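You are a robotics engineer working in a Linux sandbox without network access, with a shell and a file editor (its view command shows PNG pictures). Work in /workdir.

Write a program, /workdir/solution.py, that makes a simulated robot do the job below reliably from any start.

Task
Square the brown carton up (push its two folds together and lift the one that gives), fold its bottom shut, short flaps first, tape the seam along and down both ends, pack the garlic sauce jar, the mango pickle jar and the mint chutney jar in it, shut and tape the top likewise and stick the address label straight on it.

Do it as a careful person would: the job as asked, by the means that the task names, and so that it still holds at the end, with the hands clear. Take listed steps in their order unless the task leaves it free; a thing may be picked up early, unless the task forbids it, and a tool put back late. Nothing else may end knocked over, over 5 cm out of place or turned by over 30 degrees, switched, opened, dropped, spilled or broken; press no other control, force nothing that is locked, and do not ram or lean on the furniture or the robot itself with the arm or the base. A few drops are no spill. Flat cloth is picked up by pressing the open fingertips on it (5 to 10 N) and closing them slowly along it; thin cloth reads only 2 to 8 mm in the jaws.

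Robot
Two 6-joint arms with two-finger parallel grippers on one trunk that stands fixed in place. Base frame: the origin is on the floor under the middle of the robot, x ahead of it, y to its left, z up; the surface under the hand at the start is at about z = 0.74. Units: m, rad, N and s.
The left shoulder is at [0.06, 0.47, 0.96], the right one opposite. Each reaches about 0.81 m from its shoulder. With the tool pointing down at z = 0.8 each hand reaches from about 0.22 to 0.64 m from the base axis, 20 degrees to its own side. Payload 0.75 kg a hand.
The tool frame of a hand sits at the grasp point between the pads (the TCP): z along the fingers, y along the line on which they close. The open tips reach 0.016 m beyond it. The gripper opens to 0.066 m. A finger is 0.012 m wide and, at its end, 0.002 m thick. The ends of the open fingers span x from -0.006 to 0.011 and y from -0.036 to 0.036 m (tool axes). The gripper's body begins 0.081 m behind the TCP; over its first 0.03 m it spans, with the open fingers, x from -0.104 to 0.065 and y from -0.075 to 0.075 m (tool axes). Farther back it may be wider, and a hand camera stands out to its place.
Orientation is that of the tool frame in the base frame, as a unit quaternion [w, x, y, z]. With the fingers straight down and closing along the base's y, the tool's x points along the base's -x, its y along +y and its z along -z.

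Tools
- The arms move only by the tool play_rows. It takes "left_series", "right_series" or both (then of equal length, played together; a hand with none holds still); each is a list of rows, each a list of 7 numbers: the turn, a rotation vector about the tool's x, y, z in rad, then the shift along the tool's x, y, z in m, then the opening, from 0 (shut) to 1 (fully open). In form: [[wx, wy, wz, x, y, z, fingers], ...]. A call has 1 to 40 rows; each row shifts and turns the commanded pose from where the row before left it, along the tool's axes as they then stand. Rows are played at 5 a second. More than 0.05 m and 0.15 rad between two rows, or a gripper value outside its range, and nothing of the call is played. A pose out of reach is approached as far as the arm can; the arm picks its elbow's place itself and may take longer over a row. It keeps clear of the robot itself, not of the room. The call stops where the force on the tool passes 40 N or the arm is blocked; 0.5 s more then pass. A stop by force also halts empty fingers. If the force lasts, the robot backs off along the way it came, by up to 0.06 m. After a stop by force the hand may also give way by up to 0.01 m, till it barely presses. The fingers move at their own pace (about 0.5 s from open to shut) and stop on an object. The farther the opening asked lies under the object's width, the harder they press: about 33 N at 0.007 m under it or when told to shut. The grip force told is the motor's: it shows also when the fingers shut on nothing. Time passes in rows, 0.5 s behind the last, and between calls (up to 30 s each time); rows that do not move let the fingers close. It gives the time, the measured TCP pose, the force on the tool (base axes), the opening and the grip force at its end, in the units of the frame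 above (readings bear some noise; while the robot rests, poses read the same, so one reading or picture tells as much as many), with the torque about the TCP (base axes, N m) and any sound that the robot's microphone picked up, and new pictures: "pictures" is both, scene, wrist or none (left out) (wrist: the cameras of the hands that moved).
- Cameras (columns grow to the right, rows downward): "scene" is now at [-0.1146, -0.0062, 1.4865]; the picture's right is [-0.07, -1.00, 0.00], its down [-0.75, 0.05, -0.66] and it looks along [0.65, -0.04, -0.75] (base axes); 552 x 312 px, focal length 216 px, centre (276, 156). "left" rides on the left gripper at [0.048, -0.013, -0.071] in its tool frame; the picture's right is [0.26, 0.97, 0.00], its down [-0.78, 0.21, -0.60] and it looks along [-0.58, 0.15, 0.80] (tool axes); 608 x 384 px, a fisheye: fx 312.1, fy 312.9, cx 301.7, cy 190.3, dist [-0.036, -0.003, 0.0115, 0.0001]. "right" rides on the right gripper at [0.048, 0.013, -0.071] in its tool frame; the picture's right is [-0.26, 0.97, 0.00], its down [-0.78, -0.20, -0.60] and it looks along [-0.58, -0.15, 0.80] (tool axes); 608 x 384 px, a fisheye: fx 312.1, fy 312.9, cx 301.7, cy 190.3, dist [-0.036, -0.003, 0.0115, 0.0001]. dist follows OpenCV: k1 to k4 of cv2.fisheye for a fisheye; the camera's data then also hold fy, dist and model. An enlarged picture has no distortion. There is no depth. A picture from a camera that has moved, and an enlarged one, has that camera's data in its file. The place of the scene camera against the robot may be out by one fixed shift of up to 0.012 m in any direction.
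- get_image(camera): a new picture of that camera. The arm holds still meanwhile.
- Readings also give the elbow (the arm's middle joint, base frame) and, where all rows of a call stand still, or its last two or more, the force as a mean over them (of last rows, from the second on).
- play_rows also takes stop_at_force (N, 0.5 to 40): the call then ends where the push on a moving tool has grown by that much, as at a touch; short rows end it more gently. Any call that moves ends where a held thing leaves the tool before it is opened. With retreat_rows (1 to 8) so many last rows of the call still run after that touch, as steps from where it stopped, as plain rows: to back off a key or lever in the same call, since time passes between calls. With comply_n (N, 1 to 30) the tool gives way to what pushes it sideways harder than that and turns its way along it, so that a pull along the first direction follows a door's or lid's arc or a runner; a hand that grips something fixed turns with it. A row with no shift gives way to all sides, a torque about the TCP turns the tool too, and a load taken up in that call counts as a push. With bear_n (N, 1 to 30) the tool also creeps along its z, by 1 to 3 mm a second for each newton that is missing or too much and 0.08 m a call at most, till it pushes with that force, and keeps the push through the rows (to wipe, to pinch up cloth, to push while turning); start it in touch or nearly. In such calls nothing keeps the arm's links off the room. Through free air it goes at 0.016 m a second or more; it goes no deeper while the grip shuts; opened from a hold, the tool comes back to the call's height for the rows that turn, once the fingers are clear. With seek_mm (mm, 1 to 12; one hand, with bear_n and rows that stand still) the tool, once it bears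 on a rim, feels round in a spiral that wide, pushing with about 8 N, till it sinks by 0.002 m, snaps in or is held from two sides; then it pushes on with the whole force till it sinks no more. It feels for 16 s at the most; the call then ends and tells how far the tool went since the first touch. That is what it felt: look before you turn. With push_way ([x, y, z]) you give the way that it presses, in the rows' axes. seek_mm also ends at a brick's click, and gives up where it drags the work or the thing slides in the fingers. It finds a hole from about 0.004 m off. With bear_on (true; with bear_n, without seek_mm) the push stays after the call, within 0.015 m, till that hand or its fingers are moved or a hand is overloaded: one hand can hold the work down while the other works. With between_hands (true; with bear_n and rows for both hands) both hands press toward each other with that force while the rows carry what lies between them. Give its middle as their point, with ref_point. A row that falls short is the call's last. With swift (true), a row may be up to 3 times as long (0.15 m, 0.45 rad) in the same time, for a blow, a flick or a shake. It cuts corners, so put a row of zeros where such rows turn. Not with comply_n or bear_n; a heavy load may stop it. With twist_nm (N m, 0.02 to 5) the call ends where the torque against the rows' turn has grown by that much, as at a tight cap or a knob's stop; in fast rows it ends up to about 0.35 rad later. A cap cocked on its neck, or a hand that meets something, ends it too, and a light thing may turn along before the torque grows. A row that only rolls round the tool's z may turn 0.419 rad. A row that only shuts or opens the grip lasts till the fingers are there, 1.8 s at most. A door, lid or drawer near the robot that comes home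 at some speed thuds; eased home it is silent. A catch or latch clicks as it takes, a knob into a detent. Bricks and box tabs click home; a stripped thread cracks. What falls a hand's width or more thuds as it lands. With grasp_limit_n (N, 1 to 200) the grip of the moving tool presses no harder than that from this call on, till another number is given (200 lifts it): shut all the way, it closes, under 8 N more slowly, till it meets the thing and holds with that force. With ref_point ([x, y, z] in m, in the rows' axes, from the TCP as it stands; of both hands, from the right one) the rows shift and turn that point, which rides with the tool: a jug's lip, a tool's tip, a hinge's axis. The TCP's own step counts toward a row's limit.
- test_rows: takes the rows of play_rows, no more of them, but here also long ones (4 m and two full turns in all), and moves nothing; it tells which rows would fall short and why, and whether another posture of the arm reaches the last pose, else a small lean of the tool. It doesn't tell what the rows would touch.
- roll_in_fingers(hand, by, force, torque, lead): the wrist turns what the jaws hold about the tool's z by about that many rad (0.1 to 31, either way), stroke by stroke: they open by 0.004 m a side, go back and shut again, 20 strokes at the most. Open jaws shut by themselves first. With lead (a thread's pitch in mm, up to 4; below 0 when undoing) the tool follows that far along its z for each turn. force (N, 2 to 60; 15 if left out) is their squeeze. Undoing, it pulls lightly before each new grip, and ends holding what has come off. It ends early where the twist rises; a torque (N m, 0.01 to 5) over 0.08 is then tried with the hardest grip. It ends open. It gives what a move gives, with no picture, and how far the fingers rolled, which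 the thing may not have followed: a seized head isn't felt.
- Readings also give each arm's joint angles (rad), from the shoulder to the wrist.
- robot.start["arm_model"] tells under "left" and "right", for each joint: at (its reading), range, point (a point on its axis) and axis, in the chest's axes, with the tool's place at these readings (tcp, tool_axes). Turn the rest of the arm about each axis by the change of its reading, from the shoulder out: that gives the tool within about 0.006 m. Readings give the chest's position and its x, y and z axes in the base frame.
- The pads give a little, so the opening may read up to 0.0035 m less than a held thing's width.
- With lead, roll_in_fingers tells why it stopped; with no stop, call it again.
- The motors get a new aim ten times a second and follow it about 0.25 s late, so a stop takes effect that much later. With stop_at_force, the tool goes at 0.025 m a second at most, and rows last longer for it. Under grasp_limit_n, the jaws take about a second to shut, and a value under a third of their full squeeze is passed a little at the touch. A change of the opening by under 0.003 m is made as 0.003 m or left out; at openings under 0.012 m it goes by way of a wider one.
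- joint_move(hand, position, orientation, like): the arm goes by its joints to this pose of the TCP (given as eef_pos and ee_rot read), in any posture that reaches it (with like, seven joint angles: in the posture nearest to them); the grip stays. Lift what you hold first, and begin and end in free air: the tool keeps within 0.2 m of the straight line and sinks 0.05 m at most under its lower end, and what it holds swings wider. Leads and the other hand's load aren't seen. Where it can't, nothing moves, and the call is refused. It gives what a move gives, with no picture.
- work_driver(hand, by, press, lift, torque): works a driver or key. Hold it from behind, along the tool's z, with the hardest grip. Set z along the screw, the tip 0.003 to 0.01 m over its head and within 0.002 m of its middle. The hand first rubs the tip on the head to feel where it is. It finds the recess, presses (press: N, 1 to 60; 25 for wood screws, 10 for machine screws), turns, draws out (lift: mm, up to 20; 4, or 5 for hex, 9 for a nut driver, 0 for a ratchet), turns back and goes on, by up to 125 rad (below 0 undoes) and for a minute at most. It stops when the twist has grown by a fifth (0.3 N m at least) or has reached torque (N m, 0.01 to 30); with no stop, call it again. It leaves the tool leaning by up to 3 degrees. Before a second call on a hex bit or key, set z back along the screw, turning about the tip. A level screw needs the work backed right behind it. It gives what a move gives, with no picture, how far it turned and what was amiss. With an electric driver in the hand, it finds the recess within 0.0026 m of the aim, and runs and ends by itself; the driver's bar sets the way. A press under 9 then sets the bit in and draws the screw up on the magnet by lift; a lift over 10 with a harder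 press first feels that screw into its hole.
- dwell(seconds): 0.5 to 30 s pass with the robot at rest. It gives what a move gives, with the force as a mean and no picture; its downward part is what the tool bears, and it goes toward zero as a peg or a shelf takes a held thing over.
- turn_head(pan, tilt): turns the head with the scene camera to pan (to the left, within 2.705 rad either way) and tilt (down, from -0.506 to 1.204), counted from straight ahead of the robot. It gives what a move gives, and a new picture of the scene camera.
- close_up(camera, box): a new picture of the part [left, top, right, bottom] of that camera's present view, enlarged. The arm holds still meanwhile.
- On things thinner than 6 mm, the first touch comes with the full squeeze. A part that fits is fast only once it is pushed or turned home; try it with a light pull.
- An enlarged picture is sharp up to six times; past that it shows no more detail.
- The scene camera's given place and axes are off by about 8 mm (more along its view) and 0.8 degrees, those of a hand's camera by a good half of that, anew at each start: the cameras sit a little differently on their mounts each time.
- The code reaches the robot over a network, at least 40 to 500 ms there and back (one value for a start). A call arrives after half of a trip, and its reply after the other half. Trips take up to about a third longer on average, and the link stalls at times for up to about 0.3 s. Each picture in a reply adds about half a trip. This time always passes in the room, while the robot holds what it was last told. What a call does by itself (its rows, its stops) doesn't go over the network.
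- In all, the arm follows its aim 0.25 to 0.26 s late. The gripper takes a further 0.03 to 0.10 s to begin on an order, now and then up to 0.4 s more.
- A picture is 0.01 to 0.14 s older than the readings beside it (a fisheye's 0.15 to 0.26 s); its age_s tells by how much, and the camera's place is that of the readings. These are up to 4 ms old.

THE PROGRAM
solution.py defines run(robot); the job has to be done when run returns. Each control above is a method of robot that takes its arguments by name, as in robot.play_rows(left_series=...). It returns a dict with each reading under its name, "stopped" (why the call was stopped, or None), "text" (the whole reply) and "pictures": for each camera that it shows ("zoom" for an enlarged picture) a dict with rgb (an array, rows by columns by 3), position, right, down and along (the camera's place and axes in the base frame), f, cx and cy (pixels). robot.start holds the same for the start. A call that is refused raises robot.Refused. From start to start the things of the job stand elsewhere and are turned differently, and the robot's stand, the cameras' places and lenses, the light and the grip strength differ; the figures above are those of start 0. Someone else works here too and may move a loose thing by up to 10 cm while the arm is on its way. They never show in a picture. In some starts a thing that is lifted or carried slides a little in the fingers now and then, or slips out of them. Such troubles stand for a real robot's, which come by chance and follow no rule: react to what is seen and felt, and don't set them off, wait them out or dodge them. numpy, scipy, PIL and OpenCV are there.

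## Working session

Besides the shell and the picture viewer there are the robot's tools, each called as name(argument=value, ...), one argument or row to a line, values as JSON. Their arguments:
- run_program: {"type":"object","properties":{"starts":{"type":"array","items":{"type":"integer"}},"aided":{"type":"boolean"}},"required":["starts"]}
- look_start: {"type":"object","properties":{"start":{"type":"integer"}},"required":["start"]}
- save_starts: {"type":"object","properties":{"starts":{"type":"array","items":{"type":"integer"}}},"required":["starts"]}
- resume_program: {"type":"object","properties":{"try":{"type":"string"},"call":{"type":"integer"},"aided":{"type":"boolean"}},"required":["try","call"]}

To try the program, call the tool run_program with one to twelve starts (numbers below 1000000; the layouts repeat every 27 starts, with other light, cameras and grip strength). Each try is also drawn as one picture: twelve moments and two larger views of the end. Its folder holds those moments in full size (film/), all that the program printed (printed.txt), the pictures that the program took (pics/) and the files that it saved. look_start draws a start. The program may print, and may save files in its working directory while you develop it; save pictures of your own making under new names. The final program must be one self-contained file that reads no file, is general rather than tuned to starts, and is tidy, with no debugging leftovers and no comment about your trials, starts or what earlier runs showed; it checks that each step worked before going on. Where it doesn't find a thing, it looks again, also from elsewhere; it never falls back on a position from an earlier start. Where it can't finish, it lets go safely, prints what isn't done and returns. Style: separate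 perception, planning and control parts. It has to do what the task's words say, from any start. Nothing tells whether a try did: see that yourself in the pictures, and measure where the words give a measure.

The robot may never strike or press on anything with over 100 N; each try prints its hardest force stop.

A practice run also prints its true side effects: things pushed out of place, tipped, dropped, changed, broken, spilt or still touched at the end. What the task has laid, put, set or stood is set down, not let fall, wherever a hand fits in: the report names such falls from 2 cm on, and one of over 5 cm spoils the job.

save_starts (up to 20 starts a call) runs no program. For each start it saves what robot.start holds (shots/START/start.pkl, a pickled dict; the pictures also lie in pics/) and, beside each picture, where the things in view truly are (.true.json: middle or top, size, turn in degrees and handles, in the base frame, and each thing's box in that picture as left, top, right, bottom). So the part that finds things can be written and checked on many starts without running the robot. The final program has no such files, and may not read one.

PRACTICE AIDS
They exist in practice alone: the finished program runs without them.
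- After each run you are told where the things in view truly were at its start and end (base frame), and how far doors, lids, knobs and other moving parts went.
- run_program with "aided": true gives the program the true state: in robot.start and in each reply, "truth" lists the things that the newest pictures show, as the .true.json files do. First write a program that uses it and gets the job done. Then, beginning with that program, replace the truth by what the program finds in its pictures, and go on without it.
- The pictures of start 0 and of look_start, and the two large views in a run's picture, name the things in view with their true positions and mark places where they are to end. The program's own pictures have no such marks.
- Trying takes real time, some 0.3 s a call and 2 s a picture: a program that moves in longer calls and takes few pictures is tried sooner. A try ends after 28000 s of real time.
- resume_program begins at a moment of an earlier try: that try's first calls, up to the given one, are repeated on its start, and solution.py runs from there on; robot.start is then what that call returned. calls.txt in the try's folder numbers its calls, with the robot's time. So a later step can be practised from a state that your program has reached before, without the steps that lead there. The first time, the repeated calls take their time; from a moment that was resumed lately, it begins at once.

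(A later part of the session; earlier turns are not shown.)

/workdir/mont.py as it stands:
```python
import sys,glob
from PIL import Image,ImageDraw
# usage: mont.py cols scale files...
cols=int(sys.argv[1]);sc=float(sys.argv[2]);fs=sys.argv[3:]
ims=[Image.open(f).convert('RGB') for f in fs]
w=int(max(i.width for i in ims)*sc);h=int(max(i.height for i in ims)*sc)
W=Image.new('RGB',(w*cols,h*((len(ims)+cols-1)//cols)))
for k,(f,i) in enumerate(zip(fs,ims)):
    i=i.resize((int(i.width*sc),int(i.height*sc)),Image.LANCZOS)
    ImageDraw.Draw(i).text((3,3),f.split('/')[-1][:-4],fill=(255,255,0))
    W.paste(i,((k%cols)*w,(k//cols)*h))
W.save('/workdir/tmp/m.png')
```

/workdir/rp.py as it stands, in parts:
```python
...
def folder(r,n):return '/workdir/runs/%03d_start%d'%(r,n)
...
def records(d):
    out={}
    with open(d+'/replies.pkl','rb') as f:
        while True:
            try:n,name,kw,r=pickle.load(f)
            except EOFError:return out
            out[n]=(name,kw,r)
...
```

```bash
cd /workdir && sed -n 400,773p src/d_plan.py
```

```text
    spots = [p for p in spots if room_gap(np.array([[*(p + 0.02 * Z), JAR_RADIUS]]), blocks) > 0.03]
    best = (0.0, None)
    for p in sorted(spots, key=lambda p: max(np.linalg.norm(p - s) for s in SHOULDER.values()))[:25]:
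        merit = merit_of(lambda: plan_jar("left", p, 20, blocks)[:1], lambda: plan_jar("right", p, slant, blocks)[:1])
        best = max(best, (merit, p), key=lambda b: b[0])
        if best[0] > 0.7:
            break
    if best[1] is None:
        raise Trouble("there is no spot where a jar can change hands")
    return best[1]


class Lid:
    """Hand poses for work on the upper end of the standing carton. Its frame lies in the middle of the rim."""

    # The tape's way, in stretches: the roller's place along and over the lid, the handle's rise, and the push along and upward.
    COME = [(0.16, 0.05, 115, 0, 0), (0.136, -0.044, 122, 0, 0)]
    UP = [(0.1207, z, 120 - 45 * z, -5.7, 0) for z in (-0.044, -0.0265, -0.007)]
    ROUND = [(0.134, -0.002, 116, 0, 0), (0.133, 0.012, 110, 0, 0), (0.123, 0.026, 98, 0, 0), (0.097, 0.027, 85, 0, 0)]
    TOP = [(x, 0.014, 64 + 210 * x, 0, -7.5 - 10 * x) for x in np.linspace(0.099, -0.096, 11)]
    OVER = [(-0.118, 0.022, 36, 0, 0), (-0.135, 0.012, 28, 0, 0), (-0.135, -0.008, 28, 0, 0)]
    DOWN = [(-0.1207, z, 28, 5.7, 0) for z in (-0.008, -0.026, -0.0415)]
    LEAVE = [(-0.138, -0.044, 34, 0, 0), (-0.17, 0.05, 50, 0, 0)]
    STROKE = COME + UP + ROUND + TOP + OVER + DOWN + LEAVE
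    TACKS, ROLLS = 4, 11

    def __init__(self, carton, half_turn=False):
        self.carton = carton.but(K=carton.K @ pose([0, 0, 0], rot(Z, 180 * half_turn)))
        self.T = self.carton.K @ pose(HALF[2] * Z, np.eye(3))

    def blocks(self, angles):
        return self.carton.but(upper=angles).blocks()

    @staticmethod
    def on_flap(side, angle, radius):
        """A point on the outer face of a flap that is folded by this angle, and the face's normal."""
        out, t = OUTWARD[side], np.radians(angle)
        hinge = out * (HALF[1 - side % 2] - CARD / 2) - Z * CARD * (side % 2)
        normal = out * np.cos(t) + Z * np.sin(t)
        return hinge + radius * (Z * np.cos(t) - out * np.sin(t)) + normal * CARD / 2, normal

    def touch(self, point, normal, R, finger=0.0):
        return self.T @ put([0, finger, TIP], point + normal * 0.006 * abs(R[:, 0] @ normal), R)

    def fold(self, side, angles, flip, last, radius=0.052):
        """Fingertips that lead a flap through these angles, always nearly square to it, from a pose clear of it."""
        out, poses = OUTWARD[side], []
        for angle, gap in [(angles[0], 0.04)] + [(a, 0.0) for a in angles]:
            point, normal = self.on_flap(side, angle, radius)
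            poses.append(self.touch(point + gap * normal, normal, axes(lean(-out, np.interp(angle, [0, 60, 90], [78, 30, last])), x=flip * out)))
        return poses

    def astride(self, end, flip, inner, roll, rise, gap):
        """The pose of fingers that reach round the far flap from one end, rolled about its hinge, with the inner fingertip at a point."""
        up, normal = rot(X, roll) @ Z, rot(X, roll) @ Y
        R = axes(-(end * X * np.cos(np.radians(rise)) + up * np.sin(np.radians(rise))), y=flip * normal)
        return self.T @ put([0, -flip * gap / 2, TIP], inner * np.array([end, 1, 1]), R)

    def hook(self, end, flip, rise):
        """Poses, openings and flap angles as the inner finger holds a short flap down and the outer one tips the far flap over it; then away."""
        first = np.clip(self.carton.upper[FAR], 0, 35)
        keys = [((x, y - z * np.tan(np.radians(first)), z), first, gap) for x, y, z, gap in ((0.13, 0.052, 0.1, 0.042), (0.095, 0.056, 0.028, 0.032))]
        keys += [((0.078, 0.061, 0.0015), roll, gap) for roll, gap in zip(np.linspace(first, 52, self.ROLLS), np.linspace(0.021, 0.014, self.ROLLS))]
        keys += [((0.082, 0.056, 0.004), 48, 0.03), ((0.15, 0.0, 0.055), 48, 0.036)]
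        poses = [self.astride(end, flip, inner, roll, rise, gap) for inner, roll, gap in keys]
        return poses, [gap / JAW for *_, gap in keys], [max(roll - 9, first) for _, roll, _ in keys]

    def crease(self, flip, rise, angles, aside):
        """Poses, openings and flap angles as a hand comes from the right, pinches the far flap's end, bends it through these angles and leaves."""
        wide, poses = np.interp(angles[0], [0, 43], [0.04, 0.026]), []
        keys = [(0.155, angles[0], wide), (0.086, angles[0], wide)] + [(0.086, a, 0) for a in angles] + [(0.086, 36, 0.03), (0.145, 36, 0.03)]
        for x, angle, gap in keys:
            point, normal = self.on_flap(FAR, angle, 0.046 + (x - 0.086) * np.tan(np.radians(rise)))
            poses.append(self.astride(1, flip, point + x * X + aside * Y - normal * (CARD + gap) / 2, angle + 4 * (angle > 50), rise, gap))
        return poses, [gap / JAW for *_, gap in keys], [angle for _, angle, _ in keys]

    def shut(self, flip, rise, yaw, first):
        """Poses and flap angles as the shut fingers, coming from the right, lead the far flap down from its first angle and leave it."""
        R = axes(lean(-heading(yaw), 90 - rise), y=flip * rot(Z, yaw) @ Y)
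        poses, angles = [], (first, *np.linspace(first, 100, 6), 55)
        for angle, gap in zip(angles, (0.035, 0.008, 0, 0, 0, 0, 0, 0.05)):
            point, normal = self.on_flap(FAR, angle, 0.054)
            poses.append(self.touch(point + gap * normal + X * 0.012 * (angle / 90) ** 2, normal, R))
        return poses, angles

    def holds(self, spots, turns, above):
        """Choices of open fingertips over and on the lid, leaning this many degrees round from its length."""
        choices = []
        for (x, y), turn, slant, flip in itertools.product(spots, turns, (25, 40, 50, 60), (1, -1)):
            R = axes(lean(heading(turn), slant), y=flip * heading(turn + 90))
            choices.append(([self.touch(np.array([x, y, CARD / 2 + h]), Z, R) for h in (above, 0.0)], 0.005 * slant, (x, y, turn, slant, flip)))
        return choices

    def stroke(self, grip, keys):
        """Poses of the hand that leads the gun through these keys of its way, and the roller's pushes."""
        poses = [self.T @ put(ROLLER, [x, 0, z], rot(Y, rise) @ np.column_stack([X, Z, -Y])) @ grip for x, z, rise, _, _ in keys]
        return poses, [self.T[:3, :3] @ [along, 0, up] for *_, along, up in keys]


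def plan_gun(gun, grip, blocks):
    """The right hand's ways down to the gun's handle; a little askew where the wrist would be at its end."""
    choices = []
    for askew in (0, -4, 4, -8, 8, -12, 12):
        T = gun @ grip
        T = turned(T, rot(Z, askew), T[:3, 3])
        above = turned(T, rot(gun[:3, 1], -18), T[:3, 3])
        choices.append(([shifted(above, 0.11 * Z), shifted(T, 0.03 * Z), T], 0.03 * abs(askew), askew))
    return find_ways("right", choices, 0.75, blocks)


def plan_gun_aside(gun, blocks):
    """A place for the gun that is farther from the carton."""
    places = [pose([x, min(gun[1, 3] - 0.06, -0.535), GUN_HEIGHT], rot(Z, yaw)) for x in (0.42, 0.45) for yaw in (-10, 0, 10)]
    return max(places, key=lambda T: merit_of(lambda: plan_gun(T, GUN_GRIP, blocks)[:1]))


def plan_shorts(carton, blocks):
    """Ways for folding both short flaps down and leaving them."""
    lid, angles = Lid(carton), (0, 15, 30, 45, 60, 75, 90, 102, 75, 55)
    work = [lid.blocks((0, a, 0, a)) for a in (0, *angles, 55)]
    ways = []
    for hand, side in zip(HANDS, (LEFT, RIGHT)):
        strokes = {note: lid.fold(side, angles, *note) for note in itertools.product((1, -1), (15, 24))}
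        choices = [(poses + [shifted(poses[-1], 0.08 * Z)], 0.02 * (note[1] - 15), note) for note, poses in strokes.items()]
        ways.append(find_ways(hand, choices, 0.8, blocks, work))
    return best_pair([ways])


def plan_hooks(carton, blocks):
    """Ways for tipping the far flap over the short ones, the right hand's going on to crease it; and the left hand's for creasing the near flap."""
    lid, near, lefts, rights, nears = Lid(carton), np.clip(carton.upper[NEAR], 0, 35), [], [], []

    def ways(hand, lid, poses, grips, angles, cost, note):
        work = [lid.blocks((a, 60 if i < 2 else 90, near, 60 if i < 2 else 90)) for i, a in enumerate(angles)]
        return find_ways(hand, [(poses, cost, note)], grips, blocks, work)

    for flip, rise in itertools.product((1, -1), (36, 42)):
        lefts += ways("left", lid, *lid.hook(-1, flip, rise), 0.01 * (42 - rise), (flip, rise))
        for low in (20, 30):
            both = zip(lid.hook(1, flip, rise), lid.crease(flip, low, (43, 60, 74, 78, 80, 82, 60, 40), -0.004))
            rights += ways("right", lid, *(a[:-1] + b[1:] for a, b in both), 0.01 * (42 - rise), (flip, rise, low))
    left, right = best_pair([(best_first(lefts), best_first(rights))])
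    lid, angles = Lid(carton, half_turn=True), np.maximum((0, 0, 5, 28, 52, 76, 58, 38), near)
    for flip, low in itertools.product((1, -1), (20, 30, 40)):
        nears += ways("left", lid, *lid.crease(flip, low, angles, 0.007), 0.005 * (low - 20) + 0.1 * (flip == left.note[0]), (flip, low))
    return left, right, way_beside(nears, np.vstack(right.balls[2 + Lid.ROLLS:]))


def plan_longs(carton, blocks):
    """Ways for folding both long flaps down and leaving them."""
    ways = []
    for hand, side in zip(HANDS, (NEAR, FAR)):
        lid, found = Lid(carton, hand == "left"), []
        first = np.clip(carton.upper[side], 0, 40)
        for note in itertools.product((1, -1), (35, 45), (15, 30, 40)):
            poses, angles = lid.shut(*note, first)
            cost = 0.005 * abs(note[2] - 35 + first / 2)
            found += find_ways(hand, [(poses, cost, note)], 0.0, blocks, [lid.blocks((a, 90, a, 90)) for a in angles])
        ways.append(best_first(found))
    return best_pair([ways])


def plan_stroke(carton, grip, blocks):
    """The gun hand's way over the carton."""
    lid = Lid(carton)
    poses = lid.stroke(grip, lid.STROKE)[0]
    ways = find_ways("right", [(poses, 0, None)], 0.33, blocks, [lid.blocks(SHUT)] * len(poses), held_balls(grip, GUN_BALLS))
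    return [best_way(ways, "lead the gun over the carton")]


def plan_taping(carton, grip, blocks):
    """The gun hand's way, and the other hand's ways for holding the flaps shut at first and the carton still at last."""
    lid, (stroke,) = Lid(carton), plan_stroke(carton, grip, blocks)
    flat, top = lid.blocks(SHUT), lid.STROKE.index(lid.TOP[0])
    first = [(p, cost + 0.01 * abs(note[2]), note) for p, cost, note in lid.holds([(-0.035, 0), (-0.06, 0)], (-15, 0, 15), 0.09)]
    last = lid.holds([(x, y) for x in (-0.04, 0.0, 0.03) for y in (0.02, 0.05)], (-110, -90, -70, -50), 0.04)
    return (stroke, way_beside(find_ways("left", first, 1.0, blocks, [flat] * 2), np.vstack(stroke.balls[:top + lid.TACKS])),
            way_beside(find_ways("left", last, 1.0, blocks, [flat] * 2), np.vstack(stroke.balls[top + len(lid.TOP) - 1:])))


# The label's frame lies in its middle: x from its free end to the feeder, z out of its printed side.
LABEL = np.array([0.1, 0.062])
LABEL_PINCH = np.array([0.016 - LABEL[0] / 2, 0, 0])


def on_label(label, pitch, flip, offset=(0, 0, 0)):
    """The tool's pose with the fingertips above and under the label's free end, pointing along it and down by this pitch."""
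    return label @ put([0, 0, TIP], LABEL_PINCH + offset, axes(lean(X, 90 - pitch), y=flip * Z))


def plan_peel(label, blocks):
    """The left hand's ways to the label's free end, and up and back with it."""
    choices = []
    for pitch, flip in itertools.product((20, 26, 32), (1, -1)):
        steps = [(pitch, -0.06, 0.04), (pitch, -0.03, 0.002), (pitch, 0, 0), (pitch + 5, 0.003, 0.02),
                 (pitch + 10, 0.006, 0.05), (pitch + 10, 0.0, 0.11)]
        choices.append(([on_label(label, p, flip, (x, 0, z)) for p, x, z in steps], 0.02 * pitch, (pitch, flip)))
    return find_ways("left", choices, 0.45, blocks)


def plan_label(carton, flip, blocks):
    """The left hand's way for laying the label on the lid and letting go, and the right hand's for pressing it on."""
    lid, best = Lid(carton), []
    flat = lid.blocks(SHUT)
    steps = ((0.006, 0.09), (0.006, 0.05), (0.005, 0.035), (0.003, 0.022), (0.001, 0.011), (0.001, 0.014), (-0.03, 0.024), (-0.06, 0.07))
    for side in (0.033, -0.033):
        place = lid.T @ pose([0, side, CARD / 2], np.eye(3))
        poses = [on_label(place, 22, flip, (x, 0, z)) for x, z in steps]
        lays = find_ways("left", [(poses, 0, place)], [0] * 5 + [0.2] * 3, blocks, [flat] * len(steps))
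        choices = []
        for turn, slant, way in itertools.product((90, 120, 150, 180), (15, 30), (1, -1)):
            R = axes(lean(heading(turn), slant), x=way * heading(turn))
            spots = [(0.03, 0.05), (0.03, 0.0), (0.03, 0.012), (0.0, 0.012), (0.0, 0.0)]
            spots += [(x, h) for x, h in ((0.0, 0.012), (-0.033, 0.015), (-0.033, 0.0), (-0.033, 0.05))]
            choices.append(([lid.touch(np.array([x, side, CARD / 2 + h]), Z, R) for x, h in spots], 0.01 * slant, (turn, slant, way)))
        presses = find_ways("right", choices, 0.45, blocks, [flat] * 9)
        for lay, press in itertools.product(lays[:2], presses[:12]):
            gap = ball_gap(np.vstack(lay.balls[4:]), np.vstack(press.balls[:5]))
            best.append((min(lay.merit, press.merit, gap / 0.02), lay, press))
    merit, lay, press = max(best, key=lambda b: b[0], default=(-1, None, None))
    if merit < -0.3:
        raise Trouble("the hands find no way to put the label on")
    return lay, press


# ======================================================================
# Planning: where to put the carton
# ======================================================================

def merit_of(*plans):
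    """The least merit among the ways that these plans give; -1 if one of them gives none."""
    least = 1.0
    for plan in plans:
        try:
            least = min(least, min((way.merit for way in plan()), default=-1.0))
        except Trouble:
            least = -1.0
        if least < 0:
            break
    return least


def places_round(carton, wish, roll, blocks, edge, overhang):
    """Resting states of the carton round a wished place (x, y, yaw), each with its cost; those with room, the cheapest first."""
    found, shape = [], carton.placed((0, 0), 0, roll)
    for turn in (0, -7, 7, -14, 14, -22, 22):
        state = shape.but(K=turned(shape.K, rot(Z, wish[2] + turn), np.zeros(3)))
        block = state.block()
        skin = apply(block.T, SKIN * block.half)
        skin = skin[skin[:, 2] < TABLE + 0.02]
        for dx, dy in itertools.product(np.arange(-0.045, 0.091, 0.015), np.arange(-0.135, 0.076, 0.015)):
            middle = np.array([wish[0] + dx, wish[1] + dy, 0])
            if skin[:, 0].min() + middle[0] > edge - overhang:
                room = min(b.distance(skin + middle).min() for b in blocks)
                if room > 0.01:
                    found.append((2 * np.hypot(dx, dy) + 0.005 * abs(turn) + 5 * max(0.025 - room, 0), state.but(K=shifted(state.K, middle))))
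    return sorted(found, key=lambda place: place[0])


def best_place(places, merit, enough, most=40):
    """The first of these places that has enough merit, else the best of those tried; and its merit. Places next to poor ones are passed over."""
    tried, best = [], (-1.0, 0.0, None)
    for cost, carton in places:
        if any(value < enough - 0.15 and apart(carton.K, other.K)[0] < 0.02 and apart(carton.K, other.K)[1] < 0.15 for value, _, other in tried):
            continue
        tried.append((merit(carton), cost, carton))
        best = max(tried, key=lambda t: min(t[0], enough) - 0.2 * t[1] - (t[0] <= 0))
        if tried[-1][0] >= enough or len(tried) >= (most if best[0] > 0.5 * enough else 3 * most):
            break
    return best[2], best[0]


def path_merit(path, blocks):
    """1 if the carton passes these blocks with room to spare, under 0 if it comes against them."""
    needed = min(path[0].room(blocks) - 0.003, 0.003)
    return min((min(carton.room(blocks) for carton in path[1:]) - needed) / 0.007, 1.0)


def plan_move(carton, goal, blocks):
    """The ways of the hands that bring the carton to a goal: sliding it, or rolling it up on to its far end."""
    path = carton.path_to(goal, 0 if carton.stands() or carton.flat() else -90)
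    merit = path_merit(path, blocks)
    if merit <= 0:
        raise Trouble("something is in the carton's way")
    if carton.slides():
        ways = plan_sliding(path, blocks)
    else:
        flaps, asides = ((8 + NEAR, 8 + FAR), (0.0, 0.04, 0.08)) if carton.stands() else ((4 + NEAR,), (0.0,))
        ways = [best_way(plan_pinch(path, flaps, asides, blocks), "move the carton")]
    for way in ways:
        way.merit = min(way.merit, merit)
    return ways


class Station:
    """Where a kind of work on the carton goes well (x, y, yaw), the plans that it takes, and how far the carton may jut over the table's edge."""

    def __init__(self, wish, plans, enough, overhang, upright=True):
        self.wish, self.plans, self.enough, self.overhang, self.upright = wish, plans, enough, overhang, upright

    def merit(self, carton, blocks, edge=0.0):
        """How well the work can be done on the carton where it is."""
        if carton.stands() != self.upright or carton.corners()[..., 0].min() < edge - self.overhang - 0.012:
            return -1.0
        carton = carton.but(square=90.0) if self.upright else carton
        return merit_of(*(functools.partial(plan, carton, blocks) for plan in self.plans))

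    def place(self, carton, blocks, edge):
        """The state to bring the carton to, and its merit."""
        roll = 0 if carton.stands() else -90 if carton.flat() else 180

        def merit(goal):
            work = self.merit(goal.upright(), blocks)
            return work if work <= 0 else min(work, 2 * merit_of(lambda: plan_move(carton, goal, blocks)))

        return best_place(places_round(carton, self.wish, roll, blocks, edge, self.overhang), merit, self.enough)


def plan_raising(carton, blocks):
    """A way for standing the carton up after it has been squared where it lies."""
    tube = carton.but(square=86.0, K=shifted(carton.K, 0.015 * carton.K[:3, 0])).rested()
    return plan_pinch(tube.path_to(tube.placed(FOLDING.wish, FOLDING.wish[2], 180), -90), (4 + NEAR,), (0.0,), blocks[:1])[:1]


def plan_laying(carton, blocks):
    """Ways for laying the carton on its side, wherever there will be room for it."""
    return plan_roll(carton.path_to(carton.placed(LYING, LYING[2], -90), -90), blocks[:1])


LYING = (0.43, -0.14, -60)
SQUARING = Station((0.455, -0.11, -77), (plan_squaring, plan_raising), 0.3, 0.0, upright=False)
FOLDING = Station((0.375, -0.06, -92), (plan_shorts, plan_hooks, plan_longs), 0.24, -0.005)
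TAPING = Station((0.397, -0.133, -43.5), [lambda carton, blocks, plan=plan, droop=droop: plan(carton, drooped(GUN_GRIP, droop), blocks)
                                          for plan, droop in ((plan_stroke, 14), (plan_stroke, 0), (plan_taping, 7))], 0.45, 0.055)
TURNING = Station((0.41, -0.125, -47), (plan_laying,), 0.33, 0.055)
PACKING = Station((0.41, -0.18, -75), (plan_packing,), 0.5, 0.01)


def plan_turning(carton, blocks, edge):
    """The state to lay the carton on its side in, so that it can then be stood on its other end."""
    def merit(goal):
        path, upright = carton.path_to(goal, -90), goal.placed(PACKING.wish, PACKING.wish[2], 180)
        room = path_merit(path, blocks)
        return room if room <= 0 else min(room, merit_of(lambda: plan_roll(path, blocks), lambda: plan_move(goal, upright, blocks[:1])))

    goal, value = best_place(places_round(carton, LYING, -90, blocks, edge, 0.02), merit, 0.25, 10)
    if value <= 0:
        raise Trouble("there is no room to turn the carton over")
    return goal


def plan_views(hand, mount, target, blocks, other, rng, count=8):
    """Postures, as unlike each other as can be, in which a hand's camera looks at a target; in an order that is quick to pass."""
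    found = []
    for _ in range(5000):
        look = rot(Z, rng.uniform(0, 360)) @ lean(X, rng.uniform(0, 55))
        along = unit(look + rng.normal(size=3) * 0.1)
        camera = pose(target - look * rng.uniform(0.24, 0.36), rot(along, rng.uniform(0, 360)) @ axes(along, x=X + 0.01 * Y))
        for q in postures(hand, camera @ np.linalg.inv(mount)):
            if ease(q) > 0.15:
                balls = arm_balls(hand, q, 1.0)
                if min(room_gap(balls, blocks), own_gap(hand, balls), ball_gap(balls, other)) > 0.06:
                    found.append(q)
        if len(found) >= 150:
            break
    if len(found) < count:
        raise Trouble(f"the {hand} hand finds no room to look at the carton")
    found, picked = np.array(found), [0]
    while len(picked) < count:
        picked.append(np.linalg.norm((found[:, None] - found[picked]) * [3, 3, 2, 1, 1.5, 0.6], axis=2).min(axis=1).argmax())
    views, left = [postures(hand, HOME[hand])[0]], list(found[picked])
    while left:
        views.append(left.pop(int(np.argmin([np.abs(q - views[-1]).sum() for q in left]))))
    return views[1:]
```

```bash
cd /workdir && python3 mont.py 2 1 runs/097_start1106/film/03_90s.png runs/097_start1106/film/04_119s.png runs/097_start1106/film/05_160s.png runs/097_start1106/film/06_250s.png && cat rp.py
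```

```text
"""Offline access to recorded runs."""
import sys,os,glob,pickle
sys.path.insert(0,'/workdir')
import wrap
from wrap import *
G.save=False
def folder(r,n):return '/workdir/runs/%03d_start%d'%(r,n)
@functools.cache
def numbers(d):
    R=records(d);return dict(zip([k for k in R if not isinstance(R[k][2],str) and R[k][2]['pictures']][::-1],sorted({int(f.split('_')[0]) for f in os.listdir(d+'/pics')})[::-1]))
@functools.cache
def records(d):
    out={}
    with open(d+'/replies.pkl','rb') as f:
        while True:
            try:n,name,kw,r=pickle.load(f)
            except EOFError:return out
            out[n]=(name,kw,r)
def with_rgb(d,n,r):
    if isinstance(r,str):return r
    return {**r,'pictures':{k:{**v,'rgb':cv2.imread('%s/pics/%03d_%s.png'%(d,numbers(d)[n],k))[...,::-1].copy()} for k,v in r['pictures'].items()}}
class Replay:
    """Gives the recorded pictures in order; a motion gives the last reading before the next picture."""
    class Refused(Exception):pass
    def __init__(s,d,n=0):s.d=d;s.R=records(d);s.n=n;s.start=with_rgb(d,0,s.R[0][2]) if n==0 else {}
    def __getattr__(s,name):
        def call(**kw):
            seen=('get_image','close_up','turn_head')
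            nxt=min([k for k in s.R if k>s.n and s.R[k][0] in seen],default=None)
            if nxt is None:raise Stop
            if name in seen:
                while s.R[nxt][0]!=name or s.R[nxt][1].get('camera')!=kw.get('camera'):nxt=min(k for k in s.R if k>nxt)
                s.n=nxt;G.robot.n=nxt;return with_rgb(s.d,nxt,s.R[nxt][2])
            k=max(k for k in s.R if k<nxt and not isinstance(s.R[k][2],str) and 'left_eef_pos' in s.R[k][2])
            return {**s.R[k][2],'stopped':None,'text':''}
        return call
def state(d,n,out=None):
    G.out=out or sys.stdout;G.robot=Proxy(Replay(d,n),n)
    if n==0:G.job=Job(G.robot)
    else:G.job,G.step,G.robot.n,G.robot.truth=Un(open('%s/st/%d.pkl'%(d,n),'rb')).load()
    return G.job
def view_at(job,d,n,R=None):
    """The view of call n under the job's calibration."""
    R=R or records(d);r=with_rgb(d,n,R[n][2]);name=R[n][1].get('camera','scene');p=list(r['pictures'].values())[0];e=job.eyes
    k=max(k for k in R if k<=n and not isinstance(R[k][2],str) and 'left_eef_pos' in R[k][2]);job.arms.reading=R[k][2]
    given=e.calibration.given_scene if name=='scene' else camera_pose(p)
    return View(p,e.place(name)@np.linalg.inv(given)@camera_pose(p),e.tint[name])
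def show(ims,cols,name='/workdir/tmp/m.png',scale=1):
    ims=[np.dstack([np.uint8(np.clip(i,0,1)*255)]*3) if i.ndim==2 else i for i in ims];ims=[cv2.resize(i,None,fx=scale,fy=scale,interpolation=cv2.INTER_AREA) for i in ims]
    H=max(i.shape[0] for i in ims);W=max(i.shape[1] for i in ims);ims=[np.pad(i,((0,H-i.shape[0]),(0,W-i.shape[1]),(0,0))) for i in ims];ims+=[ims[0]*0]*(-len(ims)%cols)
    cv2.imwrite(name,np.vstack([np.hstack(ims[i:i+cols]) for i in range(0,len(ims),cols)])[...,::-1])
def draw(v,c,col=(0,255,255)):
    poses,halves=c.panels();B=Boxes(halves,0.004);W,px,_=B.edges(v,poses);d=W-v.T[:3,3];n=np.linalg.norm(d,axis=1);im=v.rgb.copy()
    for x,y in px[first_hit(v.T[:3,3],d/n[:,None],poses,halves)>n-0.001].round().astype(int):
        if 0<=x<im.shape[1] and 0<=y<im.shape[0]:im[y,x]=col
    return im
def explain(hand,poses,opening,blocks,work=None,load=None):
    for path in joint_paths(hand,poses) or [None]:
        if path is None:print('  no path');continue
        r=[]
        for i,q in enumerate(path):
            b=arm_balls(hand,q,opening,load);r.append([ease(hand,q)/.25,room_gap(b,blocks)/.03,own_gap(hand,b)/.03,(0.01+room_gap(b[FINGERS:FINGERS+len(HAND_BALLS)],[TABLE_TOP]+(work[i] if work else [])))/.03])
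        r=np.array(r);print('  ease/room/own/work',r.min(0).round(2),r.argmin(0),'of',len(r),path[0].round(1),path[-1].round(1))
```

View /workdir/tmp/m.png

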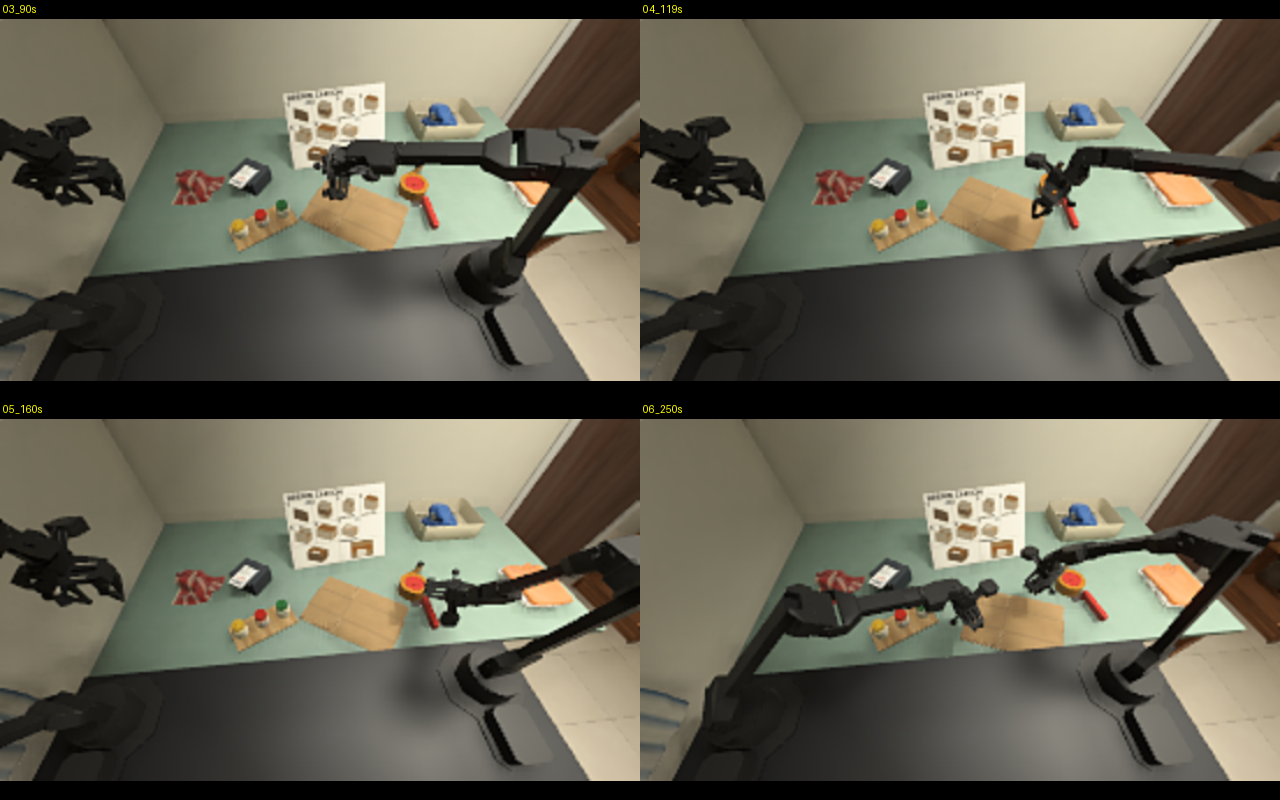

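```bash
cd /workdir && cat > tmp/q1.py <<'E'
from rp import *
d=folder(97,1106);R=records(d)
for n in range(194,242):
    name,kw,r=R[n]
    if isinstance(r,str) or 'left_eef_pos' not in r: print(n,name);continue
    print(n,name,len(kw.get('left_series',kw.get('right_series',[]))),np.round(np.array(r['left_eef_pos'])*1000),r['left_wrist_force'],np.round(np.array(r['right_eef_pos'])*1000),r['right_wrist_force'],r['stopped'])
E
PYTHONPATH=. python3 tmp/q1.py; cat src/b_control.py
```

```text
from a_geometry import *

# ======================================================================
# Control
# ======================================================================

ROW_SHIFT, ROW_TURN, ROWS_PER_CALL = 0.049, 0.147, 40


def read_pose(reading, hand):
    w, x, y, z = reading[hand + "_ee_rot"]
    return pose(reading[hand + "_eef_pos"], Rotation.from_quat([x, y, z, w]).as_matrix())


class Arm:
    """What one arm has been told, where it is meant to be, its joints' zero errors and the state of their friction."""

    def __init__(self, hand):
        self.hand = hand
        self.command = None
        self.aim = None
        self.way = np.zeros(6)
        self.trim = np.zeros(6)
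        self.zero = np.zeros(6)
        self.opening = 1.0
        self.hold(None)

    def hold(self, name, load=None, burden=None):
        """Note what the hand holds, the balls that fill it, and its weight with the spot where that acts."""
        self.holds, self.load, self.burden = name, load, burden

    def command_for(self, q):
        """The pose to command so that the joints come to rest at q."""
        self.way = np.clip(self.way + (q - self.aim) / 0.002, -1, 1)
        self.aim = q
        sag, band = joint_lag(self.hand, q)
        if self.burden:
            weight, spot = self.burden
            sag -= weight * jacobian(self.hand, q, spot)[2] / JOINT_STIFFNESS
        wanted = q - self.zero - sag + self.way * band - self.trim
        return forward(self.hand, np.clip(wanted, JOINT_LOW + 0.005, JOINT_HIGH - 0.005))


class Arms:
    """Moves both arms along joint paths and makes up for their sag and friction."""

    def __init__(self, robot):
        self.robot = robot
        self.reading = robot.start
        self.arm = {h: Arm(h) for h in HANDS}
        self.heard = []
        for h in HANDS:
            self.arm[h].opening = min(1.0, self.gap(h) / JAW)
            self.anchor(h)

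    # ---- readings

    def take(self, reply):
        if "left_eef_pos" in reply:
            self.reading = reply
        for sounds in re.findall(r"heard: (.*)", reply["text"]):
            self.heard += sounds.split(", ")
        return reply

    def read_joints(self, hand):
        return np.array(self.reading[hand + "_joint angles"])[[0, 1, 3, 4, 5, 6]]

    def joints(self, hand):
        return self.read_joints(hand) + self.arm[hand].zero

    def pose(self, hand):
        return forward(hand, self.joints(hand))

    def set_zero(self, hand, zero):
        arm = self.arm[hand]
        arm.aim, arm.zero = arm.aim + zero - arm.zero, zero

    def spot(self, hand, spot):
        return apply(self.pose(hand), spot)

    def aim(self, hand):
        return forward(hand, self.arm[hand].aim)

    def miss(self, hand):
        """From where the tool is meant to be to where it is."""
        return self.pose(hand)[:3, 3] - self.aim(hand)[:3, 3]

    def held(self):
        return [arm.holds for arm in self.arm.values()]

    def gap(self, hand):
        return self.reading[hand + "_finger_gap"]

    # ---- motion

    def send(self, hand, T, q):
        """Send an arm by its joints to a pose and the joint angles that go with it, both as they are read."""
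        x, y, z, w = Rotation.from_matrix(T[:3, :3]).as_quat()
        self.take(self.robot.joint_move(hand=hand, position=T[:3, 3].tolist(), orientation=[w, x, y, z], like=np.insert(q, 2, 0.0).tolist()))
        self.arm[hand].command = T

    def anchor(self, hand):
        """Make the arm's commanded pose known again by sending it to where it is."""
        arm = self.arm[hand]
        arm.command = read_pose(self.reading, hand)
        with contextlib.suppress(self.robot.Refused):
            self.send(hand, arm.command, self.read_joints(hand))
        arm.aim, arm.way = self.joints(hand), np.zeros(6)

    def play(self, paths, **options):
        """Play lists of (joint angles, opening), one for each moving hand."""
        rows, steps_of_rows = {h: [] for h in paths}, []
        for i in range(max(map(len, paths.values()))):
            steps = {h: path[min(i, len(path) - 1)] for h, path in paths.items()}
            goals = {h: self.arm[h].command_for(q) for h, (q, _) in steps.items()}
            spans = [apart(self.arm[h].command, T) for h, T in goals.items()]
            parts = int(max(max(d / ROW_SHIFT, a / ROW_TURN) for d, a in spans)) + 1
            steps_of_rows += [i] * parts
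            for h, goal in goals.items():
                arm = self.arm[h]
                arm.opening = float(np.clip(steps[h][1], 0, 1))
                for k in range(parts):
                    T = blend(arm.command, goal, 1 / (parts - k))
                    D = np.linalg.inv(arm.command) @ T
                    rows[h].append([*rot_log(D[:3, :3]).tolist(), *D[:3, 3].tolist(), arm.opening])
                    arm.command = T
        for i in range(0, len(steps_of_rows), ROWS_PER_CALL):
            series = {h + "_series": r[i:i + ROWS_PER_CALL] for h, r in rows.items()}
            reply = self.take(self.robot.play_rows(**series, **options))
            short = re.search(r"(\w+) hand out of reach.*?row (\d+)", reply["text"])
            if reply["stopped"] or short:
                for h in paths:
                    self.anchor(h)
                row = self._judge_stop(reply["stopped"], paths) if reply["stopped"] else int(short[2])
                step = steps_of_rows[min(i + row, len(steps_of_rows) - 1)]
                rest = {h: path[min(step, len(path) - 1):] for h, path in paths.items()}
                if not reply["stopped"]:
                    rest[short[1]] = self._pass_straight_wrist(short[1], rest[short[1]])
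                return self.play(rest, **options)

    def _pass_straight_wrist(self, hand, path):
        """Rows can stick where the wrist is straight. Go on by the joints till it is bent again, and give the rest of the path."""
        arm, bent = self.arm[hand], [i for i, (q, _) in enumerate(path) if abs(q[4]) > 0.15]
        if abs(arm.aim[4]) > 0.2 or not bent:
            raise Halted("a pose was out of reach")
        q = path[bent[0]][0]
        self.send(hand, arm.command_for(q), q - arm.zero)
        return path[bent[0]:]

    def _judge_stop(self, reason, hands):
        """The row to go on from, if it is only that something has left fingers which were not meant to hold it."""
        row = re.search(r"row (\d+)", reason)
        if not row or "left the tool" not in reason:
            raise Halted(reason.split(";")[0])
        for h in hands:
            if self.arm[h].holds and OTHER[h] + " hand" not in reason:
                lost = self.arm[h].holds
                self.arm[h].hold(None)
                raise Slipped(f"the {lost} has slipped out of the {h} hand")
        return int(row[1])

    def solve(self, hand, poses):
        """The joint path through these poses from the arm's present aim."""
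        q, path = self.arm[hand].aim, []
        for T in poses:
            q = inverse(hand, drawn_in(hand, T), q)
            if not within_limits(q, 0.0):
                raise Trouble(f"the {hand} hand cannot reach {T[:3, 3].round(3)}")
            path.append(q)
        return path

    def bearing(self, hand, poses, forces, spot=(0, 0, TIP)):
        """The poses to lead the soft arm through so that a spot of the tool, stopped at the poses given, presses with these forces."""
        forces = np.broadcast_to(forces, (len(poses), 3))
        return [forward(hand, q + force @ jacobian(hand, q, spot)[:3] / JOINT_STIFFNESS) for q, force in zip(self.solve(hand, poses), forces)]

    def follow(self, left=None, right=None, grips=None, **options):
        """Lead the hands through lists of poses, a row for each; grips holds an opening or a list of them."""
        paths = {}
        for h, poses in zip(HANDS, (left, right)):
            grip = (grips or {}).get(h)
            if poses is None and grip is None:
                continue
            qs = self.solve(h, poses) if poses is not None else [self.arm[h].aim]
            grip = self.arm[h].opening if grip is None else grip
            paths[h] = list(zip(qs, np.broadcast_to(grip, len(qs))))
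        self.play(paths, **options)

    def move(self, left=None, right=None, speed=0.2, grips=None, **options):
        """Move the hands along straight lines, so that they arrive together."""
        goals = {h: [T] for h, T in zip(HANDS, (left, right)) if T is not None}
        self.trace(**goals, speed=speed, grips=grips, **options)

    def trace(self, left=None, right=None, speed=0.2, grips=None, **options):
        """Lead the hands through lists of poses of equal length, on straight lines between them; grips may hold such lists too."""
        ways = {h: [self.aim(h)] + list(poses) for h, poses in zip(HANDS, (left, right)) if poses is not None}
        lines, marks = {h: [] for h in ways}, [0]
        for i in range(len(next(iter(ways.values()))) - 1):
            spans = [apart(w[i], w[i + 1]) for w in ways.values()]
            n = int(max(max(d * 5 / speed, a / 0.13) for d, a in spans)) + 1
            for h, w in ways.items():
                lines[h] += [blend(w[i], w[i + 1], (k + 1) / n) for k in range(n)]
            marks.append(marks[-1] + n)
        grips = {h: g if np.isscalar(g) else np.interp(np.arange(marks[-1]) + 1, marks, [self.arm[h].opening, *g])
                 for h, g in (grips or {}).items()}
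        self.follow(**lines, grips=grips, **options)

    def swing(self, left=None, right=None, grips=None):
        """Move the arms by their joints, through lists of joint angles."""
        paths = {}
        for h, stops in zip(HANDS, (left, right)):
            if stops is None:
                continue
            q, path = self.arm[h].aim, []
            self.arm[h].trim = np.zeros(6)
            for goal in stops:
                samples = [forward(h, q + (goal - q) * t) for t in np.linspace(0, 1, 11)]
                pace = max(max(d / 0.04, a / 0.13) for d, a in map(apart, samples, samples[1:])) * 10
                n = int(max(pace, np.abs(goal - q).max() / 0.2)) + 1
                path += [q + (goal - q) * (i + 1) / n for i in range(n)]
                q = goal
            paths[h] = [(q, (grips or {}).get(h, self.arm[h].opening)) for q in path]
        self.play(paths)
        for h in paths:
            if np.abs(self.joints(h) - self.arm[h].aim).max() > 0.5:
                self.anchor(h)
                raise Halted(f"the {h} wrist has turned the other way")

    def lower(self, hand, T):
        """Lower what a hand holds to a pose. If it has slid in the fingers, it touches down and stops the hand a little before."""
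        try:
            self.move(**{hand: T}, speed=0.04)
        except Halted:
            if apart(self.pose(hand), T)[0] > 0.025:
                raise

    def grip(self, left=None, right=None, **options):
        wanted = {h: g for h, g in zip(HANDS, (left, right)) if g is not None}
        self.play({h: [(self.arm[h].aim, g)] for h, g in wanted.items()}, **options)

    def settle(self, hand, back=0.01 * Z, within=0.0015, along=None, tries=4):
        """Bring a hand in free air to its aim: learn what it misses by, draw back and come again."""
        arm, goal = self.arm[hand], self.aim(hand)
        for _ in range(tries):
            miss = self.miss(hand)
            if (np.linalg.norm(miss) if along is None else abs(miss @ along)) < within:
                return True
            arm.trim += 0.7 * (self.joints(hand) - arm.aim)
            self.follow(**{hand: [shifted(goal, back * k) for k in (1, 0.4, 0)]})
        return False

    def grasp(self, hand, name, least, most, load=None, burden=None):
        """Shut the fingers on a thing whose width lies between these bounds."""
        opening = self.arm[hand].opening
        self.grip(**{hand: 0.0})
        if not least <= self.gap(hand) <= most:
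            self.grip(**{hand: opening})
            raise Trouble(f"the {hand} hand has missed the {name}")
        self.arm[hand].hold(name, load, burden)

    def release(self, hand, opening):
        self.arm[hand].hold(None)
        self.grip(**{hand: opening})

    def dwell(self, seconds):
        self.take(self.robot.dwell(seconds=seconds))

    def rest(self, *hands):
        """Let hands stay where they are, held by their joints' friction and pressing on nothing."""
        for h in hands:
            self.arm[h].aim, self.arm[h].way = self.joints(h), np.zeros(6)
        self.play({h: [(self.arm[h].aim, self.arm[h].opening)] for h in hands})Traceback (most recent call last):
  File "/workdir/tmp/q1.py", line 1, in <module>
    from rp import *
  File "/workdir/rp.py", line 4, in <module>
    import wrap
  File "/workdir/wrap.py", line 4, in <module>
    import sol
  File "/workdir/build/sol.py", line 14, in <module>
    import cv2
ModuleNotFoundError: No module named 'cv2'
```

```bash
cd /workdir && sed -i '1i import sys;sys.path.insert(0,"/workdir")' tmp/q1.py && python3 tmp/q1.py; grep -n "edge" src/f_table.py src/e_see.py src/c_space.py | head -30
```

```text
194 close_up
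195 close_up
196 close_up
197 close_up
198 play_rows 20 [304. -93. 827.] [-7.6, 18.9, 2.0] [ 319. -305.  833.] [1.1, 0.7, 6.7] None
199 close_up
200 play_rows 4 [301. -92. 775.] [1.1, -2.5, 4.6] [ 323. -305.  784.] [2.5, 2.2, 5.9] None
201 play_rows 3 [301. -91. 767.] [-8.7, 20.3, 14.1] [ 321. -307.  771.] [1.9, 1.9, 6.3] None
202 play_rows 12 [300. -88. 767.] [-9.4, 19.9, 11.4] [ 441. -248.  774.] [-12.9, -6.2, 3.2] None
203 play_rows 4 [299. -87. 828.] [1.1, -4.3, -6.8] [ 443. -246.  838.] [-1.0, -2.2, -8.8] None
204 play_rows 20 [ 252.  424. 1074.] [7.8, -3.0, 4.7] [ 243. -416. 1091.] [7.2, 2.8, 5.3] None
205 close_up
206 play_rows 20 [299. -88. 826.] [-7.6, 18.8, 2.1] [ 320. -304.  836.] [1.3, 0.2, 5.8] None
207 close_up
208 play_rows 4 [300. -89. 774.] [0.6, -0.1, 4.9] [ 324. -304.  784.] [3.7, 1.7, 6.3] None
209 play_rows 3 [300. -89. 767.] [-0.3, -1.7, 13.8] [ 322. -306.  771.] [1.5, -0.1, 4.7] None
210 play_rows 12 [300. -89. 767.] [-8.4, 18.9, 10.9] [ 439. -249.  772.] [-12.1, -6.4, 2.9] None
211 play_rows 4 [301. -87. 824.] [-0.4, 0.2, -7.0] [ 441. -247.  837.] [-1.9, -2.5, -8.9] None
212 play_rows 20 [ 251.  424. 1077.] [7.5, -4.0, 5.9] [ 240. -418. 1089.] [7.5, 4.5, 5.6] None
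213 close_up
214 play_rows 20 [301. -88. 826.] [-8.0, 18.7, 2.7] [ 322. -306.  835.] [1.5, 0.8, 6.7] None
215 close_up
216 play_rows 4 [300. -89. 775.] [1.5, -3.9, 4.1] [ 324. -304.  785.] [3.0, 3.3, 6.9] None
217 play_rows 3 [300. -88. 767.] [-7.5, 15.2, 14.5] [ 322. -307.  771.] [0.4, 1.8, 6.7] None
218 play_rows 12 [300. -88. 767.] [-10.0, 19.4, 11.4] [ 441. -250.  773.] [-12.2, -7.0, 4.2] None
219 play_rows 4 [301. -89. 824.] [-1.0, 0.6, -7.6] [ 441. -247.  839.] [-1.3, -2.3, -8.2] None
220 play_rows 20 [ 251.  425. 1077.] [8.6, -3.8, 5.0] [ 239. -416. 1089.] [6.4, 4.4, 5.5] None
221 close_up
222 play_rows 20 [305. -89. 826.] [-8.0, 18.0, 2.0] [ 324. -309.  835.] [1.5, 0.7, 6.2] None
223 close_up
224 play_rows 4 [304. -89. 774.] [1.7, -4.2, 3.7] [ 326. -306.  785.] [3.3, 2.1, 5.0] None
225 play_rows 3 [304. -89. 766.] [-1.8, 5.3, 14.2] [ 324. -307.  772.] [1.1, 1.5, 6.5] None
226 play_rows 12 [302. -86. 767.] [-9.2, 19.4, 10.8] [ 441. -251.  775.] [-12.9, -7.7, 3.1] None
227 play_rows 4 [302. -85. 825.] [0.2, 0.4, -6.6] [ 442. -248.  839.] [-1.9, -0.9, -8.9] None
228 play_rows 20 [ 251.  426. 1075.] [7.9, -3.1, 4.6] [ 239. -416. 1089.] [6.9, 4.9, 5.8] None
229 close_up
230 close_up
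231 close_up
232 close_up
233 close_up
234 close_up
235 play_rows 20 [304. -85. 826.] [-7.7, 18.8, 1.7] [ 323. -302.  832.] [2.4, 0.7, 6.2] None
236 close_up
237 play_rows 4 [304. -86. 773.] [2.3, -2.9, 3.9] [ 326. -302.  784.] [3.5, 2.9, 6.0] None
238 play_rows 3 [304. -86. 767.] [-7.0, 17.2, 15.9] [ 323. -304.  772.] [2.5, 3.5, 6.3] None
239 play_rows 12 [303. -86. 766.] [-9.1, 19.9, 12.1] [ 439. -249.  774.] [-11.1, -6.5, 3.1] None
240 play_rows 4 [303. -84. 823.] [-0.7, -0.4, -7.3] [ 440. -246.  839.] [-1.7, -2.3, -8.3] None
241 play_rows 20 [ 251.  428. 1076.] [8.4, -3.7, 6.3] [ 240. -417. 1087.] [8.3, 1.3, 5.7] None
src/f_table.py:59:        self.edge = self.carton = self.gun = self.label = self.board = self.leaflet = None
src/f_table.py:99:        self.edge = find_edge(view)
src/f_table.py:145:        grid = np.array([self.ground([x, y, 0]) for x in np.arange(self.edge + 0.045, 0.5, 0.02) for y in np.arange(-0.1, 0.13, 0.02)])
src/f_table.py:160:        """Find the label again. The hand's camera sees it edge on, and can only tell that it is still there."""
src/e_see.py:117:    """A shape made of boxes, each with a pose of its own, and points along their edges."""
src/e_see.py:131:    def edges(self, view, poses, which=slice(None)):
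src/e_see.py:132:        """The edge points in the room and in the picture, and the edges' normals there."""
src/e_see.py:140:        _, pixels, normal = self.edges(view, poses)
src/e_see.py:349:    """The foot of a jar that stands within this distance of a spot, or None. From close by a lid glares, so this goes by its edge."""
src/e_see.py:376:def find_edge(view):
```

```bash
cd /workdir && grep -v "^ *$" runs/096_start1106/log.txt 2>/dev/null | head -40 | cut -c1-220; ls runs/096_start1106; for d in runs/09[0-7]_start*; do [ -f $d/log.txt ] && grep -H -c "does not come to its place" $d/log.txt | grep -v ":0"; done
```

```text
calls.txt
film
film.png
pics
printed.txt
solution.py
runs/097_start1106/log.txt:7
```

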